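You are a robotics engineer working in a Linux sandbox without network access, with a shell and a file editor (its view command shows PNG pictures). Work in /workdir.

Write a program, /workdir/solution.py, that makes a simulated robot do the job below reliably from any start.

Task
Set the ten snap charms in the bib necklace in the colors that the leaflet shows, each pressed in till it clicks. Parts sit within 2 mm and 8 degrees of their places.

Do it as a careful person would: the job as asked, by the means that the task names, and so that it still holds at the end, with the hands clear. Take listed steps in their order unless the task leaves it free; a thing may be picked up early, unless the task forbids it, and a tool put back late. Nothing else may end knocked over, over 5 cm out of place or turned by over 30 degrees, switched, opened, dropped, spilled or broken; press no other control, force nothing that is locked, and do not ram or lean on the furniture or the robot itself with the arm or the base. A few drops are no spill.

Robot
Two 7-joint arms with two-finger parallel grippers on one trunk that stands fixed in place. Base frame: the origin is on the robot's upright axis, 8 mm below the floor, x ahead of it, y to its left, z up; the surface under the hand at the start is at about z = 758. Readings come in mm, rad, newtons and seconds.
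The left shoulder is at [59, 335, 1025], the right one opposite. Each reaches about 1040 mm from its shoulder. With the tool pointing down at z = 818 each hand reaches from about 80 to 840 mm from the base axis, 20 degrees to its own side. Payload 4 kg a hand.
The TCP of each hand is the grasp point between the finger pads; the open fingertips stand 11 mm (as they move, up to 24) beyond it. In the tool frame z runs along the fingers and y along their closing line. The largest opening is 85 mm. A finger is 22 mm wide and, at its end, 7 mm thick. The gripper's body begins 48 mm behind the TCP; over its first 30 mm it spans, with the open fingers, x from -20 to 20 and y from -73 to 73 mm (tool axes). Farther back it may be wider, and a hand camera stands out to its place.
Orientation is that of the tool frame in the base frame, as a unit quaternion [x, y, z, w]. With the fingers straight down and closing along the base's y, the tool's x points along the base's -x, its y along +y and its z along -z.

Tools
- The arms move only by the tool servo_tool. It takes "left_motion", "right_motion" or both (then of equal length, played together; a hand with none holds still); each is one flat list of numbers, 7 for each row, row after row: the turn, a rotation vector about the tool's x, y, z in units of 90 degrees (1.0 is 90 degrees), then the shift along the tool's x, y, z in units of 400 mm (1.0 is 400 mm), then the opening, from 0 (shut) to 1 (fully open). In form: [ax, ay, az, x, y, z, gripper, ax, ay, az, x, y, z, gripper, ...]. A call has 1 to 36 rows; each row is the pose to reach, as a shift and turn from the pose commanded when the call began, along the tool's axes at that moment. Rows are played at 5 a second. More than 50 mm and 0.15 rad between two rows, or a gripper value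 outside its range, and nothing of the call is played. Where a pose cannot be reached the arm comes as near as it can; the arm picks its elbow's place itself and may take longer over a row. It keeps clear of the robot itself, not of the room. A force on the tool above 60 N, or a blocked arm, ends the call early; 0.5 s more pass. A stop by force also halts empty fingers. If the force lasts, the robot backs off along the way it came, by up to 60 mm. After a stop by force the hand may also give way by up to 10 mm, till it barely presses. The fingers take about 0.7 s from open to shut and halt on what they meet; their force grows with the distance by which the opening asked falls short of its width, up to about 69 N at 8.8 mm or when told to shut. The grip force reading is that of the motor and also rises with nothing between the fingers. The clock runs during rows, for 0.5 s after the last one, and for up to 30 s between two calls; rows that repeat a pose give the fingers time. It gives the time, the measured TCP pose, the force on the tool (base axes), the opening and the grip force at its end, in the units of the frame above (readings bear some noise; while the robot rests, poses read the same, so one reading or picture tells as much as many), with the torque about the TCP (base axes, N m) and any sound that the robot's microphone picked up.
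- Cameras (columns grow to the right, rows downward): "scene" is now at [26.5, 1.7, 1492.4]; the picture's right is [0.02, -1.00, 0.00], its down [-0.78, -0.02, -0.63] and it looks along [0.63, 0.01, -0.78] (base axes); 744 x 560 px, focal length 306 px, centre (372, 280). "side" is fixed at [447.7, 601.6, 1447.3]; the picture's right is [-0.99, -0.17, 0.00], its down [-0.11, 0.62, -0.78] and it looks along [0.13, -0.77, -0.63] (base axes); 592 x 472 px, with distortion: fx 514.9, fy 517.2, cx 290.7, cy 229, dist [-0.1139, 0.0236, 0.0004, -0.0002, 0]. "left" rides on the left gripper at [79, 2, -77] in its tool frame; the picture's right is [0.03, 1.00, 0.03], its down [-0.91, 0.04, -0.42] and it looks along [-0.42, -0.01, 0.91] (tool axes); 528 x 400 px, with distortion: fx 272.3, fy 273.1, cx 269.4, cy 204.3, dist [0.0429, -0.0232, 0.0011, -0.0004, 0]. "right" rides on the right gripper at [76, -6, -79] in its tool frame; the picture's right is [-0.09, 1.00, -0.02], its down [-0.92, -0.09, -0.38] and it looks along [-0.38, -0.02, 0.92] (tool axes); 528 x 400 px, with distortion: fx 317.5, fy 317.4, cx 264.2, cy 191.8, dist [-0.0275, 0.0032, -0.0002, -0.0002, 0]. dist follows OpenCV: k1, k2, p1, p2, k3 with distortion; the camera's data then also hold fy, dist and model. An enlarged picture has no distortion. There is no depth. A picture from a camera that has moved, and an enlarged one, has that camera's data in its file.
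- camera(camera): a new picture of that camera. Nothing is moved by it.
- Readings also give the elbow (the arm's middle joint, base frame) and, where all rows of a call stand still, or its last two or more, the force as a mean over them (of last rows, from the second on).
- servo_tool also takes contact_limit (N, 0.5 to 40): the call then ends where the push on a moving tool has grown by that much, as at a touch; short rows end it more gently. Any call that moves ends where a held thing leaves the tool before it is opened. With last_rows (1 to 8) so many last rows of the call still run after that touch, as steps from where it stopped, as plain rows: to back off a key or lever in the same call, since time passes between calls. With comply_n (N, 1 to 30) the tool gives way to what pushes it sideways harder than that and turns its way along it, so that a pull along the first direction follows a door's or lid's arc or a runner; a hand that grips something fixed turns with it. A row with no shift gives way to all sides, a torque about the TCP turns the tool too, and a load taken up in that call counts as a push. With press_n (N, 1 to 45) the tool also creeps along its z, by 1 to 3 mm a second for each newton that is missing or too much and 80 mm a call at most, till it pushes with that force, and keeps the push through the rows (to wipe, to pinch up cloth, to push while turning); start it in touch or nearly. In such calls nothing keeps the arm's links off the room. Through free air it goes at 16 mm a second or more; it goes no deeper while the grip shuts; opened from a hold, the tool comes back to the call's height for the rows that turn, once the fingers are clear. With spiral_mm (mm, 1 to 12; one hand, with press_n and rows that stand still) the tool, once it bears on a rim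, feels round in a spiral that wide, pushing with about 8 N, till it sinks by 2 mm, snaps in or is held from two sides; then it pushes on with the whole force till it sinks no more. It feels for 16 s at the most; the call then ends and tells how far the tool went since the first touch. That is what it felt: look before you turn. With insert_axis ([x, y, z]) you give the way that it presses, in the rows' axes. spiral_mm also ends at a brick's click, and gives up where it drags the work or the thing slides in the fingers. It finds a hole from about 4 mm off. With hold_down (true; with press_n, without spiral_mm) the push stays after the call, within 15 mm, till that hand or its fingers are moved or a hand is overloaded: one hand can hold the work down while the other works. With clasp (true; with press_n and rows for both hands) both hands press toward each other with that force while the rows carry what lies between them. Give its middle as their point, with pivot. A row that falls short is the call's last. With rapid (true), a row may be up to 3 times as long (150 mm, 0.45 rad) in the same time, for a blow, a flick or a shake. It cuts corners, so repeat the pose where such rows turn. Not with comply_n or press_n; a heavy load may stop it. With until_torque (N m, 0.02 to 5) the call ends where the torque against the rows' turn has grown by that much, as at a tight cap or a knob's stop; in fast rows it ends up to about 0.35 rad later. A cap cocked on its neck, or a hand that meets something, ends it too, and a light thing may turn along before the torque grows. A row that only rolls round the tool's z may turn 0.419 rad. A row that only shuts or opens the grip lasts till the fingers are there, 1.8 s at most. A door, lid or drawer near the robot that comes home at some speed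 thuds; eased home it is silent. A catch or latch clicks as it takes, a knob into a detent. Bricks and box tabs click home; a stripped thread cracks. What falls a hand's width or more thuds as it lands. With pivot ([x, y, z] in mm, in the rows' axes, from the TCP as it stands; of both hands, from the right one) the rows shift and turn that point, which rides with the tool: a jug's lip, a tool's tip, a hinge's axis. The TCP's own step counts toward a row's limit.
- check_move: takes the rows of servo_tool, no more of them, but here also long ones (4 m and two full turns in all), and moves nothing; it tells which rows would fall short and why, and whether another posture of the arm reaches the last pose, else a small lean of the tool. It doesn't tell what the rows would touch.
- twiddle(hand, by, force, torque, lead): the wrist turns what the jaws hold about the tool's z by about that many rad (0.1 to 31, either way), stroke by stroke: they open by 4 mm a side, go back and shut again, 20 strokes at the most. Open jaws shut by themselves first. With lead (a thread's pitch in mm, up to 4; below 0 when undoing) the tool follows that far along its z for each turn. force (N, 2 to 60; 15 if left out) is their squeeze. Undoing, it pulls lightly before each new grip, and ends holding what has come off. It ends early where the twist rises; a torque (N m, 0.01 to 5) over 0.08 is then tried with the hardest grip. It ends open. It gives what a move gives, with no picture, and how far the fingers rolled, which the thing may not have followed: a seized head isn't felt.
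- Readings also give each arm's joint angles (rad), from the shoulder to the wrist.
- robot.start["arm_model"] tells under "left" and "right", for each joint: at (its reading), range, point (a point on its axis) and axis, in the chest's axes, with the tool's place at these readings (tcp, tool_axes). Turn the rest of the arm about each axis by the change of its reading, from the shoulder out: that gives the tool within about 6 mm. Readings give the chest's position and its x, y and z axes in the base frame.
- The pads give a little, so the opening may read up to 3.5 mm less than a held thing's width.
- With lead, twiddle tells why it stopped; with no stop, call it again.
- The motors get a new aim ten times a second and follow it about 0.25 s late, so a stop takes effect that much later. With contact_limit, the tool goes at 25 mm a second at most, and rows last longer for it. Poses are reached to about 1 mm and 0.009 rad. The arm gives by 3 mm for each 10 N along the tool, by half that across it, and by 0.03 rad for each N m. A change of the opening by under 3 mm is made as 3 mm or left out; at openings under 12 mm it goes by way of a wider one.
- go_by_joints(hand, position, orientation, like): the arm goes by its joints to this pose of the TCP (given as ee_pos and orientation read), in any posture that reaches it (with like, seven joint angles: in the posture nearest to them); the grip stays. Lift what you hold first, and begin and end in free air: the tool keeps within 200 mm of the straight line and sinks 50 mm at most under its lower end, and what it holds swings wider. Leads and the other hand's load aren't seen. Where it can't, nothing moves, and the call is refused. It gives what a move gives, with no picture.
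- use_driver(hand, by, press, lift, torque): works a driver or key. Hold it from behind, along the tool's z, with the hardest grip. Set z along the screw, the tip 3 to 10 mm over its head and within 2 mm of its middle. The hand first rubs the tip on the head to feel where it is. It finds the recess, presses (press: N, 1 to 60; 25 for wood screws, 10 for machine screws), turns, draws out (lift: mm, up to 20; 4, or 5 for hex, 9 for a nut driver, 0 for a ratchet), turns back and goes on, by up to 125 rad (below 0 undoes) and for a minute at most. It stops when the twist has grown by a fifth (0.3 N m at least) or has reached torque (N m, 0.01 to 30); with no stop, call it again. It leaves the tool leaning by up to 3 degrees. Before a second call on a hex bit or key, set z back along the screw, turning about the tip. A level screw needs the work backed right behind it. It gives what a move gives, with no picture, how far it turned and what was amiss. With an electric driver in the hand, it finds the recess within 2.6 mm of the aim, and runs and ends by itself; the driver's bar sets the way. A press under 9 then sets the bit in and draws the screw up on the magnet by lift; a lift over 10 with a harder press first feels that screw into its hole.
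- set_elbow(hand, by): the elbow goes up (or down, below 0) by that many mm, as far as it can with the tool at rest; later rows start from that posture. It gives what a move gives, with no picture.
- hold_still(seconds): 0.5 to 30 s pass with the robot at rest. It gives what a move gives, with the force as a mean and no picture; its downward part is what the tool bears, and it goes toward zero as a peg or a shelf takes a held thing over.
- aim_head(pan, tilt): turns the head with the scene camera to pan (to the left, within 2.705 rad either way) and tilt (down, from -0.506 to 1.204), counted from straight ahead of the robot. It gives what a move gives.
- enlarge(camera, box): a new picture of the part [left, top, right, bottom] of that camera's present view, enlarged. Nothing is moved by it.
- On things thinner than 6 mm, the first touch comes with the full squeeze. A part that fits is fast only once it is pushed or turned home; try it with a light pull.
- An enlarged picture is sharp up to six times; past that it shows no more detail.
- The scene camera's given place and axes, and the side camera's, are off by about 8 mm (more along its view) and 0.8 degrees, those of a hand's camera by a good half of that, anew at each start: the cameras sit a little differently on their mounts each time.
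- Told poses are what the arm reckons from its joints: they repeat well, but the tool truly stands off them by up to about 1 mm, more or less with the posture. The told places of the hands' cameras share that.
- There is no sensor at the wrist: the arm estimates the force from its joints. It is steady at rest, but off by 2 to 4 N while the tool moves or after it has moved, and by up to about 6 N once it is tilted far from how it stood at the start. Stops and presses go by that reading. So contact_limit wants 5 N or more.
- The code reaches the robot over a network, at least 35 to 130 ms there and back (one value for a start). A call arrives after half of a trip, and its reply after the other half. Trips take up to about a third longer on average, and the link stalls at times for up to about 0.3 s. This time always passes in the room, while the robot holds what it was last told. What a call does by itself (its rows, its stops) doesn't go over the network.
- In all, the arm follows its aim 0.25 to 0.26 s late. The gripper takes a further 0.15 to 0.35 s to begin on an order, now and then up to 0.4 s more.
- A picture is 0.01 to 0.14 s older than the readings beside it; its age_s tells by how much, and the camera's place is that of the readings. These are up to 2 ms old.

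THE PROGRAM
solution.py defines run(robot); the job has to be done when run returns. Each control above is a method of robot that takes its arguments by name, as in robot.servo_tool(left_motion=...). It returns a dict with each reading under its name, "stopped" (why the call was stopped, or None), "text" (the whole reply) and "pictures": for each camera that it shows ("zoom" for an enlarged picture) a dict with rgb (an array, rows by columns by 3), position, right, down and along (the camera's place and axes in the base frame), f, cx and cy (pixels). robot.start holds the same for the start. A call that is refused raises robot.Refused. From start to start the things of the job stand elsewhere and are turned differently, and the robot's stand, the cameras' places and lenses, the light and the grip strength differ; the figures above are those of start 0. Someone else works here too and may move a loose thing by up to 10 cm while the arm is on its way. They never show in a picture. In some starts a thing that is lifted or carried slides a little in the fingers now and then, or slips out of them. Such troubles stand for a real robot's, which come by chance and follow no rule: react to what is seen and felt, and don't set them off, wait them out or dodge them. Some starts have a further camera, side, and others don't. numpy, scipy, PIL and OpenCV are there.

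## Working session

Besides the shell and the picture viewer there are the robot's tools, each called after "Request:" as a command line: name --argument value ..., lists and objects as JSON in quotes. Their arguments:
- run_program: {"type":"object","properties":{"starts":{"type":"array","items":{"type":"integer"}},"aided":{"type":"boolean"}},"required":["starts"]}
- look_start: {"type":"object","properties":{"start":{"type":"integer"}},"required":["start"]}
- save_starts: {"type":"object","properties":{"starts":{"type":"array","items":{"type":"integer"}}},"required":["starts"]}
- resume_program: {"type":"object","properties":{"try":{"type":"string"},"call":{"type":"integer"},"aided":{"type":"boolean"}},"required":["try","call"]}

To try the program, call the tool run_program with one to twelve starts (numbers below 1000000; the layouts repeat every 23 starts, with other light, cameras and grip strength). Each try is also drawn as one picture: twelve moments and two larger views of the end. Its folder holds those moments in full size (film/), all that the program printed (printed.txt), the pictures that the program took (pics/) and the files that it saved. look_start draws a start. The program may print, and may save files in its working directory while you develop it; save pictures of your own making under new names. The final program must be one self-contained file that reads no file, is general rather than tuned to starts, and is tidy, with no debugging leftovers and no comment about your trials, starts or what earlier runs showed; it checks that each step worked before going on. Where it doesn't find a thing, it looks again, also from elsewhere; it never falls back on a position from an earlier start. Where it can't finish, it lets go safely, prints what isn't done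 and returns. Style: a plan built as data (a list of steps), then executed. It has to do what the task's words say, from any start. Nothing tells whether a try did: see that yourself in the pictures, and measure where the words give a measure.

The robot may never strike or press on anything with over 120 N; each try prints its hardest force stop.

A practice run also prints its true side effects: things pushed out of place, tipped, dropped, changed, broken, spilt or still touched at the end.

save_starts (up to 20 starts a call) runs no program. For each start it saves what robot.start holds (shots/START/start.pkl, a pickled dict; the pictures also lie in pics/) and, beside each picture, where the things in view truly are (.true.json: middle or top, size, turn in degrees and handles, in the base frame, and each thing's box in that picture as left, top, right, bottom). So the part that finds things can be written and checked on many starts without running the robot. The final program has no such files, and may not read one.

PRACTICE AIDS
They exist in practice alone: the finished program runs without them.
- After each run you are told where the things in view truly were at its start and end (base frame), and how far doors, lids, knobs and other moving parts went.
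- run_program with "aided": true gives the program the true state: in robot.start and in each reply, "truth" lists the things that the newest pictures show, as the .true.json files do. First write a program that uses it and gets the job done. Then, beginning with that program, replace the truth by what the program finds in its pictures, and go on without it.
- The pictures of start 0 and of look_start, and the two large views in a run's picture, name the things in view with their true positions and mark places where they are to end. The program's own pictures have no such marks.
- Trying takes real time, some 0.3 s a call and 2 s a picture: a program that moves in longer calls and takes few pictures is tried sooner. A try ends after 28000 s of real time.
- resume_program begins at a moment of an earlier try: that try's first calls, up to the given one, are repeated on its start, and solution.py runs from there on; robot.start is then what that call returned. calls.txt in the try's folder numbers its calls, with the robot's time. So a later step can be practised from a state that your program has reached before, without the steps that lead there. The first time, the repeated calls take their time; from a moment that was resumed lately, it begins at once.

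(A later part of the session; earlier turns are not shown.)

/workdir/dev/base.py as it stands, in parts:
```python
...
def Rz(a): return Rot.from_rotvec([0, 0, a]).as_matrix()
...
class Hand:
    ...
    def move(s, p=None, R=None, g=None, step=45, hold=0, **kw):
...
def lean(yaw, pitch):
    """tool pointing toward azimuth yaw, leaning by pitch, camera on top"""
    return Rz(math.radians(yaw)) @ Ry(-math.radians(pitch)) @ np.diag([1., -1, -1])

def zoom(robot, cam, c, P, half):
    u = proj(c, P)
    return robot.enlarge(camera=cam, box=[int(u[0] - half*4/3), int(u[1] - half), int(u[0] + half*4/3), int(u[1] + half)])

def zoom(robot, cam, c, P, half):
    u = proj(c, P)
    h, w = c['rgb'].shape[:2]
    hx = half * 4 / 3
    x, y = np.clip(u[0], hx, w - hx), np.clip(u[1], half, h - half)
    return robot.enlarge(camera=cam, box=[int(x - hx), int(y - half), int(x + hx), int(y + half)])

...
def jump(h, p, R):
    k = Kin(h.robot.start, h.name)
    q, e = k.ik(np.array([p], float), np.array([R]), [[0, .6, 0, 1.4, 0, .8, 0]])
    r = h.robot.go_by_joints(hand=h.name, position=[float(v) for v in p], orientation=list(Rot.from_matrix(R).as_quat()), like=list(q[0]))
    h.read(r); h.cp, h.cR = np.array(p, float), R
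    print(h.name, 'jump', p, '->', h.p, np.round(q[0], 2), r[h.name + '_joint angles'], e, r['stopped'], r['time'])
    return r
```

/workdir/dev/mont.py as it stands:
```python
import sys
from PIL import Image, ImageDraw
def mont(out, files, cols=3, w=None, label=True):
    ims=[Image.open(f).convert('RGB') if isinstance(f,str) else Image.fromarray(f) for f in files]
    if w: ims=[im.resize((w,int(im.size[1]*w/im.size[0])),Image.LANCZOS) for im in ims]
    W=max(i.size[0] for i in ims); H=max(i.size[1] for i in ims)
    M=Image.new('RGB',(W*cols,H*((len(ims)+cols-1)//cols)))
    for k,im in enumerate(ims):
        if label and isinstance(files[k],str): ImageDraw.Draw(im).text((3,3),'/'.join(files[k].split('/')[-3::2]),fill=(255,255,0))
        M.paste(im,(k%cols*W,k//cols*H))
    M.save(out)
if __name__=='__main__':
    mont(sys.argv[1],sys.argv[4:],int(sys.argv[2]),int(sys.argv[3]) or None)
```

```bash
cd /workdir; sed -e 's/ q \[.*//; s/ang err \[[^]]*\]//; s/left_//g' runs/008_start2/printed.txt | grep -v "^right" | sed -e "s/'time[^,]*, 'ft_force: [^]]*\]', //; s/'ft_torque: [^]]*\]', 'grip_width[^,]*, 'finger_force: [0-9.]*'//" | head -105 | cut -c1-230
```

```text
===== [582.0, 230, 748] 30 [ 626.00163013 -115.86104545  766.        ] 0 rows
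left jump [581.11775253 234.53876979 893.51801731] -> [581.2 234.7 893.2] [-0.61  0.83 -0.87  1.6   0.12  0.81  1.28] [-0.618, 0.834, -0.88, 1.595, 0.134, 0.81, 1.267] [7.94465847e-16] None 16.7
left move [581.1 234.5 833.5] -> [581.3 234.8 833.7]  F [0.6 0.7 2.9] w 25.2 0.1 stopped None t 18.2
left move [581.1 234.5 793.5] -> [581.6 234.6 793.4]  F [0.4 1.7 3.7] w 25.5 0.0 stopped None t 19.0
left move [581.1 234.5 773.5] -> [580.8 234.2 773.3]  F [-0.1  1.6  2.6] w 25.5 0.1 stopped None t 20.4
left move [581.1 234.5 773.5] -> [580.9 234.4 773.6]  F [-0.1  1.7  2.6] w 0.0 48.5 stopped None t 21.7
left move [581.1 234.5 833.5] -> [581.2 234.7 833.4]  F [0.4 1.1 0.6] w 0.0 48.9 stopped None t 22.7
left move [ 623.2 -112.2  844.5] -> [ 624.  -111.8  843.9]  F [0.5 4.5 0.2] w 0.0 48.4 stopped None t 24.9
left move [ 623.2 -112.2  803.5] -> [ 623.3 -112.6  803.5]  F [0.2 2.6 0. ] w 0.0 48.0 stopped None t 25.9
[([620.0, -130.0, 753.0], 0)]
[]
left move [ 623.2 -112.2  800.5] -> [ 623.4 -112.4  800.1]  F [0.2 2.6 0.3] w 0.0 48.4 stopped None t 27.4
[([620.0, -130.0, 753.0], 0)]
['mean force: [0.16, 2.58, 0.17]', ]
left move [ 623.2 -112.2  798.5] -> [ 623.  -112.4  798.3]  F [0.5 2.4 0.1] w 0.0 48.3 stopped None t 28.6
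[([620.0, -130.0, 753.0], 0)]
['mean force: [0.44, 2.49, 0.13]', ]
left move [ 623.2 -112.2  796.5] -> [ 623.6 -112.4  796.4]  F [1.  1.9 1.2] w 0.0 48.5 stopped None t 29.9
[([620.0, -130.0, 753.0], 0)]
['mean force: [1.0, 2.02, 1.01]', ]
left move [ 623.2 -112.2  794.5] -> [ 623.5 -112.7  794.5]  F [1.5 1.5 1.1] w 0.0 48.8 stopped None t 31.1
[([620.0, -130.0, 753.0], 0)]
['mean force: [1.51, 1.76, 1.11]', ]
left move [ 623.2 -112.2  792.5] -> [ 623.6 -112.6  792.8]  F [0.4 1.3 3. ] w 0.0 48.9 stopped None t 32.3
[([620.0, -130.0, 753.0], 0)]
['mean force: [0.93, 0.91, 1.86]', ]
left move [ 623.2 -112.2  790.5] -> [ 623.7 -112.6  792.7]  F [0.1 1.5 4.3] w 0.0 58.8 stopped None t 33.6
[([620.0, -130.0, 753.0], 0)]
['mean force: [0.04, 1.53, 4.34]', ]
left move [ 623.2 -112.2  788.5] -> [ 623.6 -112.6  792.7]  F [-1.3  2.6  7. ] w 0.0 58.7 stopped None t 34.8
[([620.0, -130.0, 753.0], 0)]
['mean force: [-1.33, 2.64, 7.05]', ]
left move [ 623.2 -112.2  786.5] -> [ 623.6 -112.6  792.7]  F [-2.4  3.5  9.6] w 0.0 58.3 stopped None t 36.0
[([620.0, -130.0, 753.0], 0)]
['mean force: [-2.5, 3.6, 9.6]', ]
[([620.0, -130.0, 753.0], 0)]
['mean force: [-2.46, 3.56, 9.58]', ]
left move [ 623.6 -112.6  792.7] -> [ 623.4 -112.4  792.6]  F [0.6 0.5 0.9] w 22.0 0.1 stopped None t 39.0
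[([620.0, -130.0, 753.0], 0)]
['mean force: [0.68, 0.82, 1.27]', ]
left move [ 623.4 -112.4  852.6] -> [ 622.6 -111.6  846.1]  F [0.8 1.8 0.1] w 22.0 0.1 stopped None t 40.0
[([620.0, -130.0, 753.0], 0)]
[]
===== [652.0, 209, 748] 30 [ 659.77425055 -160.67994448  766.        ] 1.5 press
left move [651.1 213.5 833.5] -> [651.6 212.2 834.8]  F [1.1 3.4 1.9] w 26.1 0.0 stopped None t 43.3
left move [651.1 213.5 793.5] -> [651.5 213.6 794.1]  F [0.8 1.1 0.7] w 26.1 0.1 stopped None t 44.9
left move [651.1 213.5 773.5] -> [651.5 212.9 774.2]  F [1.  2.3 1.9] w 26.1 0.0 stopped None t 46.3
left move [651.1 213.5 773.5] -> [651.5 213.  774.5]  F [1.  2.4 2.2] w 16.8 68.9 stopped None t 47.8
left move [651.1 213.5 833.5] -> [650.9 213.1 834.7]  F [1.6 1.7 1.1] w 16.8 68.6 stopped None t 48.8
left move [ 655.8 -157.9  844.5] -> [ 656.  -158.   845.4]  F [-0.2  1.   1.5] w 16.8 68.6 stopped None t 51.2
left move [ 655.8 -157.9  803.5] -> [ 657.  -158.4  806.9]  F [1.1 1.1 2.5] w 16.8 69.0 stopped None t 52.1
[([620.0, -130.0, 753.0], 0), ([659.0, -161.0, 780.0], 1)]
[]
left move [ 655.8 -157.9  792.5] -> [ 657.3 -158.   796.6]  F [3.1 3.5 5.7] w 16.8 68.5 stopped None t 53.8
[([620.0, -130.0, 753.0], 0), ([659.0, -160.0, 770.0], 0)]
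[]
left move [ 655.8 -157.9  792.5] -> [ 657.8 -158.   796.6]  F [-10.4  14.8  38.1] w 16.8 68.5 stopped None t 56.6
[([620.0, -130.0, 753.0], 0), ([659.0, -161.0, 769.0], 0)]
['mean force: [-7.77, 12.58, 31.3]', ]
[([620.0, -130.0, 753.0], 0), ([659.0, -161.0, 769.0], 0)]
['mean force: [-10.4, 14.84, 38.04]', ]
left move [ 657.8 -158.   796.6] -> [ 658.  -157.6  796.3]  F [2.4 1.9 1.8] w 22.3 0.0 stopped None t 59.9
[([620.0, -130.0, 753.0], 0), ([659.0, -160.0, 769.0], 0)]
['mean force: [2.42, 1.86, 2.09]', ]
left move [ 658.  -157.6  856.3] -> [ 656.  -157.7  825.5]  F [0.5 2.  2.5] w 22.3 0.1 stopped None t 61.0
[([620.0, -130.0, 753.0], 0), ([659.0, -160.0, 769.0], 0)]
[]
===== [589.0, 188, 748] 45 [651.87772422 -96.36152354 766.        ] 3 spiral
left move [587.2 197.2 831.9] -> [587.3 196.3 830.8]  F [0.4 0.4 2.9] w 25.2 0.0 stopped None t 64.5
left move [587.2 197.2 791.9] -> [588.  197.9 791.6]  F [0.9 2.  2.1] w 25.2 0.0 stopped None t 66.2
left move [587.2 197.2 771.9] -> [587.9 198.  771. ]  F [1.6 0.8 3.9] w 25.2 0.0 stopped None t 67.8
left move [587.2 197.2 771.9] -> [587.9 198.  770.9]  F [1.6 0.8 4.1] w 17.1 68.7 stopped None t 69.2
left move [587.2 197.2 831.9] -> [587.7 197.6 831.4]  F [-0.1  0.8  1.8] w 17.1 68.8 stopped None t 70.2
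left move [643.8 -90.7 842.9] -> [644.2 -90.2 841.5]  F [ 0.8 -0.2  1.6] w 17.1 68.7 stopped None t 73.0
left move [643.8 -90.7 801.9] -> [644.2 -90.3 801.3]  F [-0.5  1.7  1. ] w 17.1 68.8 stopped None t 74.6
[([620.0, -130.0, 753.0], 0), ([649.0, -98.0, 778.0], 0), ([659.0, -160.0, 769.0], 0)]
[]
left move [643.8 -90.7 801.9] -> [650.6 -79.2 792.6]  F [-3.7 -0.7  8.3] w 17.1 68.6 stopped None t 90.3
[([624.0, -121.0, 753.0], 0), ([655.0, -87.0, 770.0], 0), ([664.0, -151.0, 769.0], 0)]
['mean force: [0.36, 1.27, 9.02]', , 'the left tool went since the first touch: [5.1, 10.8, 0.0]']
[([624.0, -121.0, 753.0], 0), ([655.0, -87.0, 770.0], 0), ([664.0, -151.0, 769.0], 0)]
['mean force: [-3.78, -0.57, 8.45]', ]
left move [650.6 -79.2 792.6] -> [650.3 -79.3 792.5]  F [0.5 0.6 0.6] w 22.0 0.1 stopped None t 93.0
[([624.0, -121.0, 753.0], 0), ([655.0, -87.0, 769.0], 0), ([664.0, -151.0, 769.0], 0)]
['mean force: [0.46, 0.64, 1.04]', ]
left move [650.3 -79.3 852.5] -> [652.6 -74.9 846.3]  F [1.6 3.3 0.3] w 22.0 0.2 stopped None t 94.1
[([624.0, -121.0, 753.0], 0), ([655.0, -87.0, 769.0], 0), ([664.0, -151.0, 769.0], 0)]
[]
===== [662.0, 129, 762] 45 [622.05336697 -83.70183498 766.        ] 0 spiral
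left move [660.2 138.2 845.9] -> [667.4 135.8 847.2]  F [1.2 2.6 2.8] w 25.2 0.0 stopped None t 96.8
left move [660.2 138.2 805.9] -> [667.2 137.  806.9]  F [0.6 1.7 2.3] w 25.2 0.1 stopped None t 98.4
left move [660.2 138.2 785.9] -> [667.6 136.8 793.6]  F [0.6 2.6 5.2] w 25.2 0.1 stopped stopped in row 3 (left hand): the force on the tool changed by as much as was asked; the commanded pose now lies on the row's line, as far al
left move [667.6 136.8 793.6] -> [666.6 136.7 794.4]  F [0.6 1.9 5.4] w 0.0 59.1 stopped None t 101.5
left move [660.2 138.2 845.9] -> [659.7 138.7 844.2]  F [1.5 1.7 0.8] w 0.0 52.5 stopped stopped in row 2 (left hand): the held thing left the tool; the commanded pose is now the measured one t 102.6
left move [616.4 -76.2 842.9] -> [616.8 -75.3 843. ]  F [ 1.4  1.7 -0.4] w 0.0 52.3 stopped None t 105.0
left move [616.4 -76.2 801.9] -> [617.3 -76.7 802.1]  F [0.9 1.6 1.9] w 0.0 52.8 stopped None t 106.6
[([624.0, -121.0, 753.0], 0), ([655.0, -87.0, 769.0], 0), ([664.0, -151.0, 769.0], 0)]
[]
left move [616.4 -76.2 801.9] -> [619.5 -77.8 791.2]  F [-1.3  4.8 10. ] w 0.0 53.1 stopped None t 124.7
[([624.0, -121.0, 753.0], 0), ([655.0, -87.0, 769.0], 0), ([664.0, -151.0, 769.0], 0)]
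['mean force: [-1.34, 4.4, 9.88]', , 'the left tool went since the first touch: [2.1, -1.4, -0.1]']
[([624.0, -121.0, 753.0], 0), ([655.0, -87.0, 769.0], 0), ([664.0, -151.0, 769.0], 0)]
['mean force: [-1.37, 4.8, 10.05]', ]
left move [619.5 -77.8 791.2] -> [619.3 -77.6 791.3]  F [0.6 2.2 1.9] w 22.0 0.3 stopped None t 127.5
[([624.0, -121.0, 753.0], 0), ([655.0, -87.0, 769.0], 0), ([664.0, -151.0, 769.0], 0)]
```

```bash
cd /workdir; sed -n 28,42p runs/008_start2/calls.txt; P=runs/008_start2/pics; python3 dev/mont.py view/a.png 3 0 $(ls $P/*zoom.png | tail -6)
cat dev/base.py > solution.py; cat >> solution.py <<'E'

def show(r):
    print('   ', [(t['centre'], t['tilt']) for t in r['truth'] if t['name'] in ('snap charm', 'necklace board') and t['centre'][1] < 0], {k: v for k, v in r.items() if not k.startswith(('right_', 'left_', 'chest', 'head pan', 'left joints', 'truth', 'text', 'time', 'pictures', 'stopped'))}, [l for l in r['text'].split('\n') if l.split(':')[0] not in r])
def run(robot):
    L, R = Hand(robot, 'left'), Hand(robot, 'right')
    p0 = L.p.copy()
    for z in [4, 6, 8, 9, 10, 11, 12, 14, 16, 20, 24, 28, 32, 36, 20, 10, 8, 6, 4, 2, 0]:
        r = L.move(p0 - [0, 0, z], hold=2); show(r)
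E
```

```text
28 47.8 s servo_tool
29 48.8 s servo_tool
30 51.2 s servo_tool
31 52.1 s servo_tool
32 52.2 s camera
33 52.3 s enlarge
34 53.8 s servo_tool
35 56.6 s servo_tool
36 57.7 s hold_still
37 59.9 s servo_tool
38 61.0 s servo_tool
39 61.2 s camera
40 61.3 s enlarge
41 64.5 s servo_tool
42 66.2 s servo_tool
```

View /workdir/view/a.png

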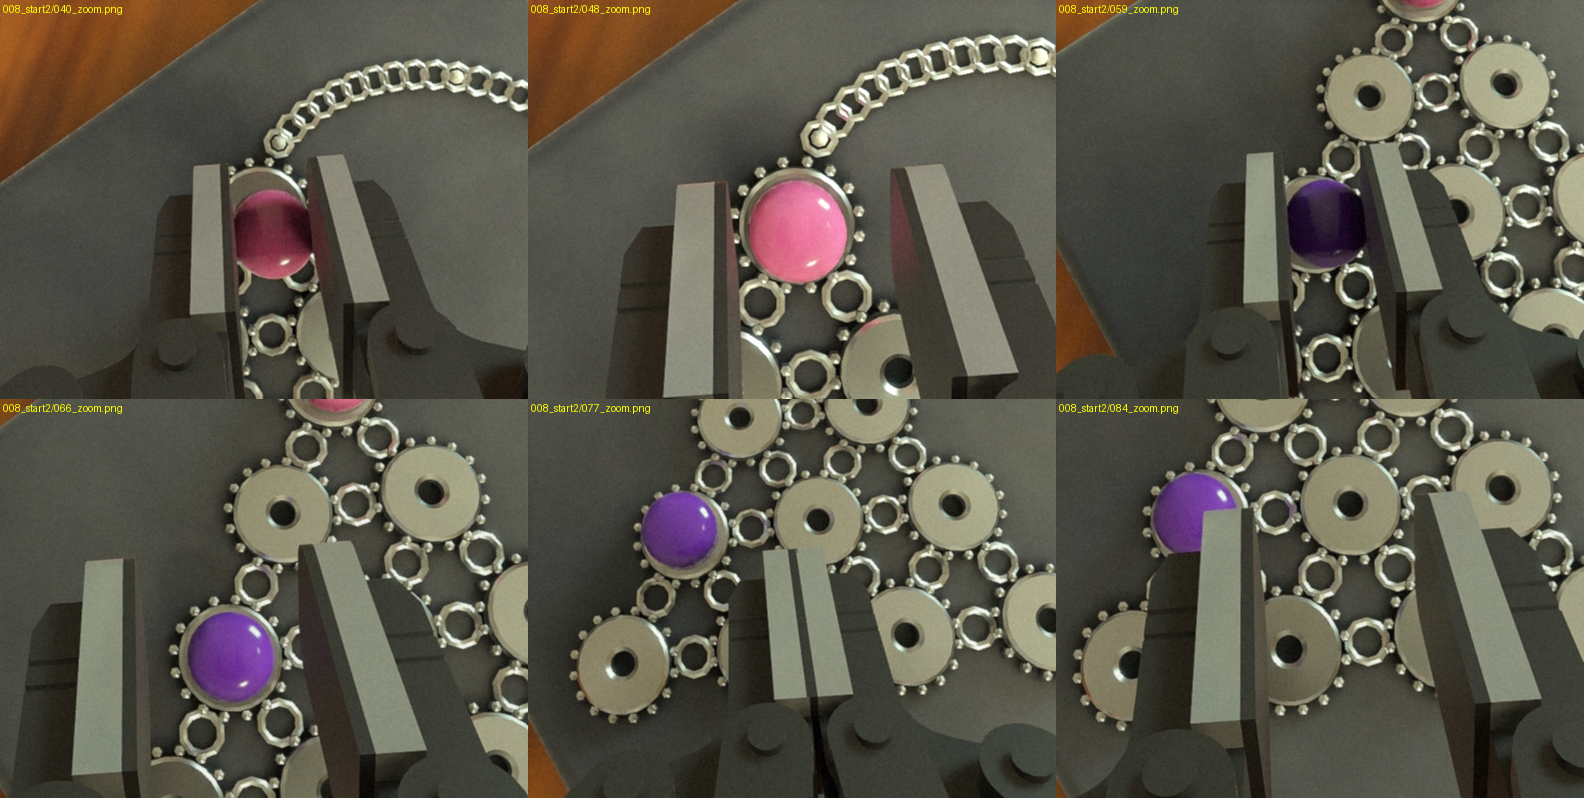

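Request:
resume_program --try "008_start2" --call 31 --aided true

```text
start 2: the program ran to its end; ended at 80 s after 21 calls; force stops 0; side effects: the hand isn't clear of bib charm; picture: runs/009_start2/film.png
truly, at the start (base frame, mm): necklace board middle [620.0, -130.0, 753.0], turned 157.0 degrees; snap charm middle [589.0, 188.0, 748.0], turned 16.0 degrees; snap charm middle [662.0, 129.0, 762.0], turned -79.0 degrees; snap charm middle [637.0, 160.0, 761.0], turned -162.0 degrees; snap charm middle [582.0, 230.0, 748.0], turned 146.0 degrees; snap charm middle [539.0, 123.0, 761.0], turned 157.0 degrees; snap charm middle [545.0, 88.0, 761.0], turned -86.0 degrees; snap charm middle [588.0, 76.0, 748.0], turned 114.0 degrees; snap charm middle [652.0, 209.0, 748.0], turned 113.0 degrees; snap charm middle [778.0, 189.0, 748.0], turned -34.0 degrees; snap charm middle [685.0, 131.0, 761.0], turned -101.0 degrees; order slip middle [511.0, 476.0, 741.0], turned -79.0 degrees; hang tag middle [638.0, 480.0, 741.0], turned -74.0 degrees; eyelet press lever middle [764.0, 607.0, 996.0], turned to -0.0 degrees (shut 0.0, open 50.0); flower brooch middle [485.0, 583.0, 745.0], turned -169.0 degrees; gift box lid middle [614.0, 603.0, 768.0], turned -166.0 degrees
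truly, at the end (base frame, mm): necklace board middle [619.0, -130.0, 753.0], turned 157.0 degrees; snap charm middle [589.0, 188.0, 748.0], turned 16.0 degrees; snap charm middle [662.0, 129.0, 762.0], turned -79.0 degrees; snap charm middle [637.0, 160.0, 761.0], turned -162.0 degrees; snap charm middle [497.0, 183.0, 748.0], turned 156.0 degrees; snap charm middle [539.0, 123.0, 761.0], turned 157.0 degrees; snap charm middle [545.0, 88.0, 761.0], turned -86.0 degrees; snap charm middle [588.0, 76.0, 748.0], turned 114.0 degrees; snap charm middle [658.0, -161.0, 769.0], turned 140.0 degrees; snap charm middle [778.0, 189.0, 748.0], turned -34.0 degrees; snap charm middle [685.0, 131.0, 761.0], turned -101.0 degrees; leaflet middle [911.0, -162.0, 935.0], turned -79.0 degrees; label printer print button middle [878.0, 30.0, 828.0], slid to -0.0 (shut 0.0, open 2.0); charm holder middle [618.0, 140.0, 750.0], turned -79.0 degrees; label printer power button middle [865.0, 97.0, 828.0], slid to -0.0 (shut 0.0, open 2.0); label printer middle [890.0, 66.0, 783.0], turned -79.0 degrees
truly, parts that move: eyelet press lever turns from 0 (shut) to 50 (open) degrees: -0 at the start, -0 to -0 on the way, -0 at the end; label printer power button slides from 0 (shut) to 2 (open) mm: -0 at the start, -0 to -0 on the way, -0 at the end; seal embosser handle turns from 0 (shut) to 18 (open) degrees: -0 at the start, -0 to -0 on the way, -0 at the end; label printer print button slides from 0 (shut) to 2 (open) mm: -0 at the start, -0 to -0 on the way, -0 at the end
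 -0.241, 1.136, 0.094, 0.456, 0.272]
    [([620.0, -130.0, 753.0], 0), ([659.0, -161.0, 769.0], 0)] {} []
left move [ 657.2 -158.4  774.9] -> [ 657.5 -158.3  791.6] ang err [-0.0048 -0.0041  0.002 ] F [-7.7  9.7 24.9] w 18.3 18.7 stopped None t 69.3 q [0.511, 1.058, -0.244, 1.14, 0.094, 0.445, 0.274]
    [([620.0, -130.0, 753.0], 0), ([659.0, -161.0, 769.0], 0)] {} []
left move [ 657.2 -158.4  770.9] -> [ 657.5 -158.3  791.6] ang err [-0.0048 -0.0041  0.002 ] F [-9.9 11.5 28.9] w 18.3 18.5 stopped None t 70.5 q [0.511, 1.058, -0.244, 1.141, 0.094, 0.443, 0.274]
    [([620.0, -130.0, 753.0], 0), ([659.0, -161.0, 769.0], 0)] {} []
left move [ 657.2 -158.4  786.9] -> [ 657.7 -158.4  791.7] ang err [-0.0028 -0.0002  0.0024] F [-0.9  4.4 12. ] w 18.3 18.8 stopped None t 71.8 q [0.513, 1.058, -0.244, 1.134, 0.093, 0.456, 0.272]
    [([620.0, -130.0, 753.0], 0), ([659.0, -161.0, 769.0], 0)] {} []
left move [ 657.2 -158.4  796.9] -> [ 655.6 -158.3  793.9] ang err [ 0.0061  0.0111 -0.0014] F [0.9 0.2 1.5] w 26.1 1.0 stopped stopped in row 3 (left hand): the held thing left the tool; the commanded pose is now the measured one t 73.4 q [0.515, 1.056, -0.244, 1.124, 0.093, 0.48, 0.272]
    [([619.0, -130.0, 753.0], 0), ([658.0, -161.0, 769.0], 0)] {} []
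left move [ 657.2 -158.4  798.9] -> [ 657.2 -158.3  799. ] ang err [0. 0. 0.] F [0.9 1.1 0.2] w 16.8 0.2 stopped None t 74.6 q [0.513, 1.051, -0.246, 1.117, 0.091, 0.492, 0.272]
    [([619.0, -130.0, 753.0], 0), ([658.0, -161.0, 769.0], 0)] {} []
left move [ 657.2 -158.4  800.9] -> [ 657.  -158.3  801. ] ang err [0. 0. 0.] F [ 1.7  0.9 -0.2] w 16.8 0.0 stopped None t 75.9 q [0.513, 1.047, -0.246, 1.117, 0.091, 0.496, 0.272]
    [([619.0, -130.0, 753.0], 0), ([658.0, -161.0, 769.0], 0)] {} []
left move [ 657.2 -158.4  802.9] -> [ 657.  -158.3  802.9] ang err [0. 0. 0.] F [0.9 0.5 0.5] w 16.8 0.0 stopped None t 77.1 q [0.513, 1.045, -0.246, 1.117, 0.091, 0.499, 0.272]
    [([619.0, -130.0, 753.0], 0), ([658.0, -161.0, 769.0], 0)] {} []
left move [ 657.2 -158.4  804.9] -> [ 657.  -158.4  804.8] ang err [0. 0. 0.] F [0.6 1.1 1.2] w 16.8 0.0 stopped None t 78.3 q [0.513, 1.042, -0.246, 1.115, 0.091, 0.503, 0.272]
    [([619.0, -130.0, 753.0], 0), ([658.0, -161.0, 769.0], 0)] {} []
left move [ 657.2 -158.4  806.9] -> [ 657.2 -158.1  806.6] ang err [0. 0. 0.] F [0.8 1.1 0.9] w 16.8 0.0 stopped None t 79.6 q [0.513, 1.038, -0.248, 1.115, 0.091, 0.506, 0.271]
    [([619.0, -130.0, 753.0], 0), ([658.0, -161.0, 769.0], 0)] {} []
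```

```bash
cd /workdir; sed -e 's/ q \[.*//; s/left_//g' runs/009*/printed.txt | cut -c1-260
```

```text
left move [ 657.2 -158.4  802.9] -> [ 656.5 -157.7  800.6] ang err [ 0.0059  0.0063 -0.0013] F [0.8 1.5 0.4] w 17.1 0.1 stopped None t 53.8
    [([620.0, -130.0, 753.0], 0), ([659.0, -161.0, 769.0], 0)] {} []
left move [ 657.2 -158.4  800.9] -> [ 656.8 -157.9  799.7] ang err [0.0037 0.0031 0.0009] F [1.  1.5 2.7] w 17.1 0.4 stopped None t 55.0
    [([620.0, -130.0, 753.0], 0), ([659.0, -161.0, 770.0], 1)] {} []
left move [ 657.2 -158.4  798.9] -> [ 656.6 -157.9  799.6] ang err [0.0037 0.0031 0.0009] F [0.6 1.7 3.9] w 17.1 0.4 stopped None t 56.2
    [([620.0, -130.0, 753.0], 0), ([659.0, -161.0, 769.0], 0)] {} []
left move [ 657.2 -158.4  797.9] -> [ 656.8 -157.5  795.1] ang err [ 0.0059  0.0063 -0.0013] F [0.9 2.8 1.3] w 17.1 0.3 stopped None t 57.6
    [([620.0, -130.0, 753.0], 0), ([659.0, -161.0, 770.0], 1)] {} []
left move [ 657.2 -158.4  796.9] -> [ 656.9 -157.6  794.8] ang err [ 0.0042  0.0071 -0.0018] F [0.5 2.7 2. ] w 17.1 0.6 stopped None t 58.9
    [([620.0, -130.0, 753.0], 0), ([659.0, -161.0, 769.0], 0)] {} []
left move [ 657.2 -158.4  795.9] -> [ 656.8 -157.6  794.3] ang err [ 0.0059  0.0063 -0.0013] F [1.2 3.3 3. ] w 17.1 1.0 stopped None t 60.1
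    [([620.0, -130.0, 753.0], 0), ([659.0, -161.0, 769.0], 0)] {} []
left move [ 657.2 -158.4  794.9] -> [ 656.8 -157.6  794.1] ang err [0.0037 0.0031 0.0009] F [2.1 2.7 4.2] w 17.1 1.3 stopped None t 61.3
    [([620.0, -130.0, 753.0], 0), ([659.0, -161.0, 769.0], 0)] {} []
left move [ 657.2 -158.4  792.9] -> [ 656.8 -157.6  792.7] ang err [0.0037 0.0031 0.0009] F [1.1 1.4 4.7] w 17.1 1.5 stopped None t 62.5
    [([620.0, -130.0, 753.0], 0), ([659.0, -161.0, 769.0], 0)] {} []
left move [ 657.2 -158.4  790.9] -> [ 656.8 -157.6  792.6] ang err [0.0028 0.0013 0.0011] F [0.1 2.3 7.1] w 17.1 1.1 stopped None t 63.8
    [([620.0, -130.0, 753.0], 0), ([659.0, -161.0, 769.0], 0)] {} []
left move [ 657.2 -158.4  786.9] -> [ 656.8 -157.6  792.5] ang err [ 0.002  -0.0004  0.0013] F [-2.   4.1 11.7] w 17.1 1.4 stopped None t 65.0
    [([620.0, -130.0, 753.0], 0), ([659.0, -161.0, 769.0], 0)] {} []
left move [ 657.2 -158.4  782.9] -> [ 656.9 -157.7  792.3] ang err [ 0.0011 -0.0021  0.0016] F [-3.8  5.6 16. ] w 17.7 2.8 stopped None t 66.2
    [([620.0, -130.0, 753.0], 0), ([659.0, -161.0, 769.0], 0)] {} []
left move [ 657.2 -158.4  778.9] -> [ 657.3 -158.1  792. ] ang err [ 0.0009 -0.0026  0.0007] F [-5.9  7.4 20.6] w 18.0 4.8 stopped None t 67.6
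    [([620.0, -130.0, 753.0], 0), ([659.0, -161.0, 769.0], 0)] {} []
left move [ 657.2 -158.4  774.9] -> [ 657.5 -158.3  791.6] ang err [-0.0048 -0.0041  0.002 ] F [-7.7  9.7 24.9] w 18.3 18.7 stopped None t 69.3
    [([620.0, -130.0, 753.0], 0), ([659.0, -161.0, 769.0], 0)] {} []
left move [ 657.2 -158.4  770.9] -> [ 657.5 -158.3  791.6] ang err [-0.0048 -0.0041  0.002 ] F [-9.9 11.5 28.9] w 18.3 18.5 stopped None t 70.5
    [([620.0, -130.0, 753.0], 0), ([659.0, -161.0, 769.0], 0)] {} []
left move [ 657.2 -158.4  786.9] -> [ 657.7 -158.4  791.7] ang err [-0.0028 -0.0002  0.0024] F [-0.9  4.4 12. ] w 18.3 18.8 stopped None t 71.8
    [([620.0, -130.0, 753.0], 0), ([659.0, -161.0, 769.0], 0)] {} []
left move [ 657.2 -158.4  796.9] -> [ 655.6 -158.3  793.9] ang err [ 0.0061  0.0111 -0.0014] F [0.9 0.2 1.5] w 26.1 1.0 stopped stopped in row 3 (left hand): the held thing left the tool; the commanded pose is now the measured one t 73.4
    [([619.0, -130.0, 753.0], 0), ([658.0, -161.0, 769.0], 0)] {} []
left move [ 657.2 -158.4  798.9] -> [ 657.2 -158.3  799. ] ang err [0. 0. 0.] F [0.9 1.1 0.2] w 16.8 0.2 stopped None t 74.6
    [([619.0, -130.0, 753.0], 0), ([658.0, -161.0, 769.0], 0)] {} []
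left move [ 657.2 -158.4  800.9] -> [ 657.  -158.3  801. ] ang err [0. 0. 0.] F [ 1.7  0.9 -0.2] w 16.8 0.0 stopped None t 75.9
    [([619.0, -130.0, 753.0], 0), ([658.0, -161.0, 769.0], 0)] {} []
left move [ 657.2 -158.4  802.9] -> [ 657.  -158.3  802.9] ang err [0. 0. 0.] F [0.9 0.5 0.5] w 16.8 0.0 stopped None t 77.1
    [([619.0, -130.0, 753.0], 0), ([658.0, -161.0, 769.0], 0)] {} []
left move [ 657.2 -158.4  804.9] -> [ 657.  -158.4  804.8] ang err [0. 0. 0.] F [0.6 1.1 1.2] w 16.8 0.0 stopped None t 78.3
    [([619.0, -130.0, 753.0], 0), ([658.0, -161.0, 769.0], 0)] {} []
left move [ 657.2 -158.4  806.9] -> [ 657.2 -158.1  806.6] ang err [0. 0. 0.] F [0.8 1.1 0.9] w 16.8 0.0 stopped None t 79.6
    [([619.0, -130.0, 753.0], 0), ([658.0, -161.0, 769.0], 0)] {} []
```

```bash
cd /workdir; sed -i 's/    p0 = L.p.copy()/    p0 = L.p.copy(); L.g = 0/; s/32, 36, 20, 10, 8, 6, 4, 2, 0\]/32, 36, 42, 48, 20, 10, 8, 6, 4, 0, -6]/' solution.py
```

```text
(no output)
```

Request:
resume_program --try "008_start2" --call 31 --aided true

```text
start 2: the program ran to its end; ended at 80 s after 23 calls; force stops 0; side effects: bib charm is still touched; picture: runs/010_start2/film.png
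truly, at the start (base frame, mm): necklace board middle [620.0, -130.0, 753.0], turned 157.0 degrees; snap charm middle [589.0, 188.0, 748.0], turned 16.0 degrees; snap charm middle [662.0, 129.0, 762.0], turned -79.0 degrees; snap charm middle [637.0, 160.0, 761.0], turned -162.0 degrees; snap charm middle [582.0, 230.0, 748.0], turned 146.0 degrees; snap charm middle [539.0, 123.0, 761.0], turned 157.0 degrees; snap charm middle [545.0, 88.0, 761.0], turned -86.0 degrees; snap charm middle [588.0, 76.0, 748.0], turned 114.0 degrees; snap charm middle [652.0, 209.0, 748.0], turned 113.0 degrees; snap charm middle [778.0, 189.0, 748.0], turned -34.0 degrees; snap charm middle [685.0, 131.0, 761.0], turned -101.0 degrees; order slip middle [511.0, 476.0, 741.0], turned -79.0 degrees; hang tag middle [638.0, 480.0, 741.0], turned -74.0 degrees; eyelet press lever middle [764.0, 607.0, 996.0], turned to -0.0 degrees (shut 0.0, open 50.0); flower brooch middle [485.0, 583.0, 745.0], turned -169.0 degrees; gift box lid middle [614.0, 603.0, 768.0], turned -166.0 degrees
truly, at the end (base frame, mm): necklace board middle [620.0, -130.0, 753.0], turned 157.0 degrees; snap charm middle [589.0, 188.0, 748.0], turned 16.0 degrees; snap charm middle [662.0, 129.0, 762.0], turned -79.0 degrees; snap charm middle [637.0, 160.0, 761.0], turned -162.0 degrees; snap charm middle [497.0, 183.0, 748.0], turned 156.0 degrees; snap charm middle [539.0, 123.0, 761.0], turned 157.0 degrees; snap charm middle [545.0, 88.0, 761.0], turned -86.0 degrees; snap charm middle [588.0, 76.0, 748.0], turned 114.0 degrees; snap charm middle [658.0, -161.0, 783.0], turned 139.0 degrees; snap charm middle [778.0, 189.0, 748.0], turned -34.0 degrees; snap charm middle [685.0, 131.0, 761.0], turned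 -101.0 degrees; leaflet middle [911.0, -162.0, 935.0], turned -79.0 degrees; label printer print button middle [878.0, 30.0, 828.0], slid to -0.0 (shut 0.0, open 2.0); charm holder middle [618.0, 140.0, 750.0], turned -79.0 degrees; label printer power button middle [865.0, 97.0, 828.0], slid to -0.0 (shut 0.0, open 2.0); label printer middle [890.0, 66.0, 783.0], turned -79.0 degrees
truly, parts that move: eyelet press lever turns from 0 (shut) to 50 (open) degrees: -0 at the start, -0 to -0 on the way, -0 at the end; label printer print button slides from 0 (shut) to 2 (open) mm: -0 at the start, -0 to -0 on the way, -0 at the end; label printer power button slides from 0 (shut) to 2 (open) mm: -0 at the start, -0 to -0 on the way, -0 at the end
[0.506, 1.052, -0.251, 1.136, 0.091, 0.459, 0.279]
    [([620.0, -130.0, 753.0], 0), ([659.0, -161.0, 770.0], 2)] {} []
left move [ 657.2 -158.4  764.9] -> [ 657.3 -157.8  796.4] ang err [-0.0071 -0.0013 -0.0018] F [-12.5  15.4  41. ] w 16.8 68.9 stopped None t 70.6 q [0.504, 1.052, -0.253, 1.136, 0.091, 0.457, 0.281]
    [([620.0, -130.0, 753.0], 0), ([659.0, -161.0, 770.0], 2)] {} []
left move [ 657.2 -158.4  758.9] -> [ 657.4 -157.8  796.4] ang err [-0.0102 -0.002  -0.0003] F [-15.7  18.2  47.9] w 16.8 68.2 stopped None t 71.8 q [0.503, 1.054, -0.257, 1.138, 0.091, 0.456, 0.281]
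    [([620.0, -130.0, 753.0], 0), ([659.0, -161.0, 770.0], 1)] {} []
left move [ 657.2 -158.4  786.9] -> [ 657.4 -158.   796.5] ang err [-0.0035  0.0017 -0.0009] F [-0.6  5.1 15.9] w 16.8 69.0 stopped None t 73.0 q [0.51, 1.051, -0.248, 1.134, 0.093, 0.463, 0.276]
    [([620.0, -130.0, 753.0], 0), ([659.0, -161.0, 770.0], 2)] {} []
left move [ 657.2 -158.4  796.9] -> [ 657.1 -157.9  796.5] ang err [0.002  0.0039 0.0004] F [3.6 0.8 4.7] w 16.8 68.7 stopped None t 74.2 q [0.513, 1.051, -0.244, 1.131, 0.093, 0.471, 0.272]
    [([620.0, -130.0, 753.0], 0), ([658.0, -161.0, 770.0], 2)] {} []
left move [ 657.2 -158.4  798.9] -> [ 657.1 -157.9  796.5] ang err [ 0.0042  0.0028 -0.0009] F [3.4 0.1 2.3] w 16.8 68.2 stopped None t 75.5 q [0.513, 1.051, -0.244, 1.127, 0.093, 0.476, 0.272]
    [([620.0, -130.0, 753.0], 0), ([658.0, -161.0, 770.0], 2)] {} []
left move [ 657.2 -158.4  800.9] -> [ 656.6 -158.1  798.3] ang err [ 0.0033  0.0054 -0.0016] F [3.  0.5 0.4] w 16.8 68.5 stopped None t 76.7 q [0.513, 1.049, -0.244, 1.126, 0.093, 0.482, 0.272]
    [([620.0, -130.0, 753.0], 0), ([658.0, -161.0, 771.0], 2)] {} []
left move [ 657.2 -158.4  802.9] -> [ 656.7 -158.3  800.3] ang err [ 0.0033  0.0054 -0.0016] F [1.7 1.  0.9] w 16.8 68.8 stopped None t 77.9 q [0.513, 1.045, -0.244, 1.126, 0.093, 0.483, 0.272]
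    [([620.0, -130.0, 753.0], 0), ([658.0, -161.0, 774.0], 2)] {} []
left move [ 657.2 -158.4  806.9] -> [ 656.6 -158.   804.4] ang err [ 0.0033  0.0054 -0.0016] F [ 0.5  1.1 -0.4] w 16.8 68.5 stopped None t 79.1 q [0.513, 1.038, -0.246, 1.126, 0.093, 0.49, 0.271]
    [([620.0, -130.0, 753.0], 0), ([658.0, -161.0, 778.0], 2)] {} []
left move [ 657.2 -158.4  812.9] -> [ 656.4 -158.1  810.1] ang err [ 0.0033  0.0054 -0.0016] F [0.6 0.2 0.7] w 16.8 68.4 stopped None t 80.4 q [0.513, 1.031, -0.246, 1.124, 0.091, 0.501, 0.271]
    [([620.0, -130.0, 753.0], 0), ([658.0, -161.0, 783.0], 2)] {} []
```

```bash
cd /workdir; sed -e 's/ q \[.*//; s/left_//g; s/ang err \[[^]]*\]//' runs/010*/printed.txt | cut -c1-260 | head -34
```

```text
left move [ 657.2 -158.4  802.9] -> [ 656.3 -157.9  800.3]  F [0.9 1.1 0. ] w 16.8 69.1 stopped None t 53.3
    [([620.0, -130.0, 753.0], 0), ([658.0, -161.0, 773.0], 2)] {} []
left move [ 657.2 -158.4  800.9] -> [ 656.6 -157.9  798.6]  F [1.5 1.5 1.4] w 16.8 68.9 stopped None t 54.5
    [([620.0, -130.0, 753.0], 0), ([658.0, -161.0, 772.0], 2)] {} []
left move [ 657.2 -158.4  798.9] -> [ 657.  -157.8  796.6]  F [2.9 1.3 1.6] w 16.8 68.7 stopped None t 55.7
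    [([620.0, -130.0, 753.0], 0), ([658.0, -160.0, 770.0], 2)] {} []
left move [ 657.2 -158.4  797.9] -> [ 656.9 -157.8  796.6]  F [4.3 1.  3. ] w 16.8 68.9 stopped None t 57.0
    [([620.0, -130.0, 753.0], 0), ([658.0, -160.0, 770.0], 2)] {} []
left move [ 657.2 -158.4  796.9] -> [ 656.9 -157.8  796.6]  F [3.9 1.4 4.2] w 16.8 68.2 stopped None t 58.2
    [([620.0, -130.0, 753.0], 0), ([658.0, -160.0, 770.0], 2)] {} []
left move [ 657.2 -158.4  795.9] -> [ 656.9 -157.8  796.5]  F [3.4 1.9 5.4] w 16.8 69.1 stopped None t 59.4
    [([620.0, -130.0, 753.0], 0), ([658.0, -160.0, 770.0], 2)] {} []
left move [ 657.2 -158.4  794.9] -> [ 656.9 -157.8  796.5]  F [2.9 2.2 6.5] w 16.8 69.2 stopped None t 60.6
    [([620.0, -130.0, 753.0], 0), ([658.0, -160.0, 770.0], 2)] {} []
left move [ 657.2 -158.4  792.9] -> [ 656.9 -157.8  796.5]  F [1.8 3.1 8.9] w 16.8 68.7 stopped None t 61.9
    [([620.0, -130.0, 753.0], 0), ([658.0, -160.0, 770.0], 2)] {} []
left move [ 657.2 -158.4  790.9] -> [ 656.9 -157.7  796.5]  F [ 0.8  4.  11.1] w 16.8 69.0 stopped None t 63.1
    [([620.0, -130.0, 753.0], 0), ([658.0, -160.0, 770.0], 2)] {} []
left move [ 657.2 -158.4  786.9] -> [ 657.2 -158.   796.5]  F [-1.1  5.6 15.6] w 16.8 68.0 stopped None t 64.3
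    [([620.0, -130.0, 753.0], 0), ([659.0, -161.0, 770.0], 2)] {} []
left move [ 657.2 -158.4  782.9] -> [ 657.3 -158.   796.5]  F [-3.2  7.4 20.1] w 16.8 68.9 stopped None t 65.6
    [([620.0, -130.0, 753.0], 0), ([659.0, -161.0, 770.0], 2)] {} []
left move [ 657.2 -158.4  778.9] -> [ 657.3 -157.9  796.5]  F [-5.2  9.2 24.8] w 16.8 68.4 stopped None t 66.9
    [([620.0, -130.0, 753.0], 0), ([659.0, -161.0, 770.0], 2)] {} []
left move [ 657.2 -158.4  774.9] -> [ 657.3 -157.9  796.5]  F [-7.3 11.  29.4] w 16.8 68.9 stopped None t 68.1
    [([620.0, -130.0, 753.0], 0), ([659.0, -161.0, 770.0], 2)] {} []
left move [ 657.2 -158.4  770.9] -> [ 657.3 -157.9  796.5]  F [-9.4 12.8 34. ] w 16.8 68.8 stopped None t 69.3
    [([620.0, -130.0, 753.0], 0), ([659.0, -161.0, 770.0], 2)] {} []
left move [ 657.2 -158.4  764.9] -> [ 657.3 -157.8  796.4]  F [-12.5  15.4  41. ] w 16.8 68.9 stopped None t 70.6
    [([620.0, -130.0, 753.0], 0), ([659.0, -161.0, 770.0], 2)] {} []
left move [ 657.2 -158.4  758.9] -> [ 657.4 -157.8  796.4]  F [-15.7  18.2  47.9] w 16.8 68.2 stopped None t 71.8
    [([620.0, -130.0, 753.0], 0), ([659.0, -161.0, 770.0], 1)] {} []
left move [ 657.2 -158.4  786.9] -> [ 657.4 -158.   796.5]  F [-0.6  5.1 15.9] w 16.8 69.0 stopped None t 73.0
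    [([620.0, -130.0, 753.0], 0), ([659.0, -161.0, 770.0], 2)] {} []
```

```bash
cd /workdir; cat >> dev/base.py <<'E'

def show(r):
    print('   ', [(t['centre'], t['tilt'], t['foot_top_z']) for t in r['truth'] if t['name'] in ('snap charm', 'necklace board') and t['centre'][1] < 0], {k: v for k, v in r.items() if not k.startswith(('right_', 'left_', 'chest', 'head pan', 'left joints', 'truth', 'text', 'time', 'pictures', 'stopped'))}, [l for l in r['text'].split('\n') if l.split(':')[0] not in r])
E
cat dev/base.py > solution.py; cat >> solution.py <<'E'

def run(robot):
    L, R = Hand(robot, 'left'), Hand(robot, 'right')
    p0 = L.p.copy(); L.g = 0
    S = np.array([658.6, -160.6, 766])
    RR = lean(100, 80) @ Rz(-math.pi / 2)
    look = np.array([78, 0, -78]) + 200 * np.array([-.1, 0, .995])
    p = S - RR @ look + [0, 0, 45]
    jump(R, p + [0, 0, 100], RR)
    R.move(p, step=10, contact_limit=8)
    c = robot.camera(camera='right')['pictures']['right']
    for z in [4, 10]:
        r = L.move(p0 - [0, 0, z], hold=2); show(r)
        zoom(robot, 'right', c, S, 33)
    L.cp = L.p.copy()
    r = L.move(g=0.3); show(r)
    r = L.move(L.p + [0, 0, 40], hold=2); show(r)
    zoom(robot, 'right', c, S, 33)
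    L.cp = L.p.copy()
    RL = lean(-53, 20)
    pp = S + [0, 0, 11] - RL @ [-11, 0, 24.3]
    r = L.move(pp + [0, 0, 20], RL, g=0, hold=3); show(r)
    for z in [3, 0, -3, -6, -10, -15, -20, -25, -30, -35, 0, 30]:
        r = L.move(pp + [0, 0, z], hold=2); show(r)
    zoom(robot, 'right', c, S, 33)
    r = L.move(p0 + [0, 0, 20], lean(-53, 30), g=0.3, hold=3); show(r)
    L.cp = L.p.copy()
    r = L.move([656.9, -157.8, 796.5], hold=3); show(r)
    r = L.move(g=0); show(r)
    for z in [1, 2, 4, 8, 16]:
        r = L.move([656.9, -157.8, 796.5 + z], hold=2); show(r)
E
```

```text
(no output)
```

Request:
resume_program --try "008_start2" --call 31 --aided true

```text
start 2: the program crashed; ended at 52 s after 1 calls; force stops 0; side effects: bib charm is still touched; picture: runs/011_start2/film.png
truly, at the start (base frame, mm): necklace board middle [620.0, -130.0, 753.0], turned 157.0 degrees; snap charm middle [589.0, 188.0, 748.0], turned 16.0 degrees; snap charm middle [662.0, 129.0, 762.0], turned -79.0 degrees; snap charm middle [637.0, 160.0, 761.0], turned -162.0 degrees; snap charm middle [582.0, 230.0, 748.0], turned 146.0 degrees; snap charm middle [539.0, 123.0, 761.0], turned 157.0 degrees; snap charm middle [545.0, 88.0, 761.0], turned -86.0 degrees; snap charm middle [588.0, 76.0, 748.0], turned 114.0 degrees; snap charm middle [652.0, 209.0, 748.0], turned 113.0 degrees; snap charm middle [778.0, 189.0, 748.0], turned -34.0 degrees; snap charm middle [685.0, 131.0, 761.0], turned -101.0 degrees; order slip middle [511.0, 476.0, 741.0], turned -79.0 degrees; hang tag middle [638.0, 480.0, 741.0], turned -74.0 degrees; eyelet press lever middle [764.0, 607.0, 996.0], turned to -0.0 degrees (shut 0.0, open 50.0); flower brooch middle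 [485.0, 583.0, 745.0], turned -169.0 degrees; gift box lid middle [614.0, 603.0, 768.0], turned -166.0 degrees
truly, at the end (base frame, mm): necklace board middle [620.0, -130.0, 753.0], turned 157.0 degrees; snap charm middle [589.0, 188.0, 748.0], turned 16.0 degrees; snap charm middle [662.0, 129.0, 762.0], turned -79.0 degrees; snap charm middle [637.0, 160.0, 761.0], turned -162.0 degrees; snap charm middle [497.0, 183.0, 748.0], turned 156.0 degrees; snap charm middle [539.0, 123.0, 761.0], turned 157.0 degrees; snap charm middle [545.0, 88.0, 761.0], turned -86.0 degrees; snap charm middle [588.0, 76.0, 748.0], turned 114.0 degrees; snap charm middle [657.0, -160.0, 776.0], turned 139.0 degrees; snap charm middle [778.0, 189.0, 748.0], turned -34.0 degrees; snap charm middle [685.0, 131.0, 761.0], turned -101.0 degrees; leaflet middle [911.0, -162.0, 935.0], turned -79.0 degrees; label printer print button middle [878.0, 30.0, 828.0], slid to -0.0 (shut 0.0, open 2.0); charm holder middle [618.0, 140.0, 750.0], turned -79.0 degrees; label printer power button middle [865.0, 97.0, 828.0], slid to -0.0 (shut 0.0, open 2.0); label printer middle [890.0, 66.0, 783.0], turned -79.0 degrees
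truly, parts that move: eyelet press lever turns from 0 (shut) to 50 (open) degrees: -0 at the start, -0 to -0 on the way, -0 at the end; label printer print button slides from 0 (shut) to 2 (open) mm: -0 at the start, -0 to -0 on the way, -0 at the end; label printer power button slides from 0 (shut) to 2 (open) mm: -0 at the start, -0 to -0 on the way, -0 at the end
Traceback (most recent call last):
  File "solution.py", line 118, in run
    jump(R, p + [0, 0, 100], RR)
    ~~~~^^^^^^^^^^^^^^^^^^^^^^^^
  File "solution.py", line 103, in jump
    r = h.robot.go_by_joints(hand=h.name, position=[float(v) for v in p], orientation=list(Rot.from_matrix(R).as_quat()), like=list(q[0]))
Refused: it found no way there; nothing moved
```

```bash
cd /workdir; sed -e 's/ q \[.*//; s/left_//g; s/ang err \[[^]]*\]//' runs/011*/printed.txt | cut -c1-260 | head -38;  python3 dev/mont.py view/a.png 3 0 $(ls runs/011*/pics/*.png | tail -5)
```

```text
Traceback (most recent call last):
  File "solution.py", line 118, in run
    jump(R, p + [0, 0, 100], RR)
    ~~~~^^^^^^^^^^^^^^^^^^^^^^^^
  File "solution.py", line 103, in jump
    r = h.robot.go_by_joints(hand=h.name, position=[float(v) for v in p], orientation=list(Rot.from_matrix(R).as_quat()), like=list(q[0]))
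Refused: it found no way there; nothing movedls: cannot access 'runs/011*/pics/*.png': No such file or directory
Traceback (most recent call last):
  File "/workdir/dev/mont.py", line 13, in <module>
    mont(sys.argv[1],sys.argv[4:],int(sys.argv[2]),int(sys.argv[3]) or None)
    ~~~~^^^^^^^^^^^^^^^^^^^^^^^^^^^^^^^^^^^^^^^^^^^^^^^^^^^^^^^^^^^^^^^^^^^^
  File "/workdir/dev/mont.py", line 6, in mont
    W=max(i.size[0] for i in ims); H=max(i.size[1] for i in ims)
ValueError: max() iterable argument is empty
```

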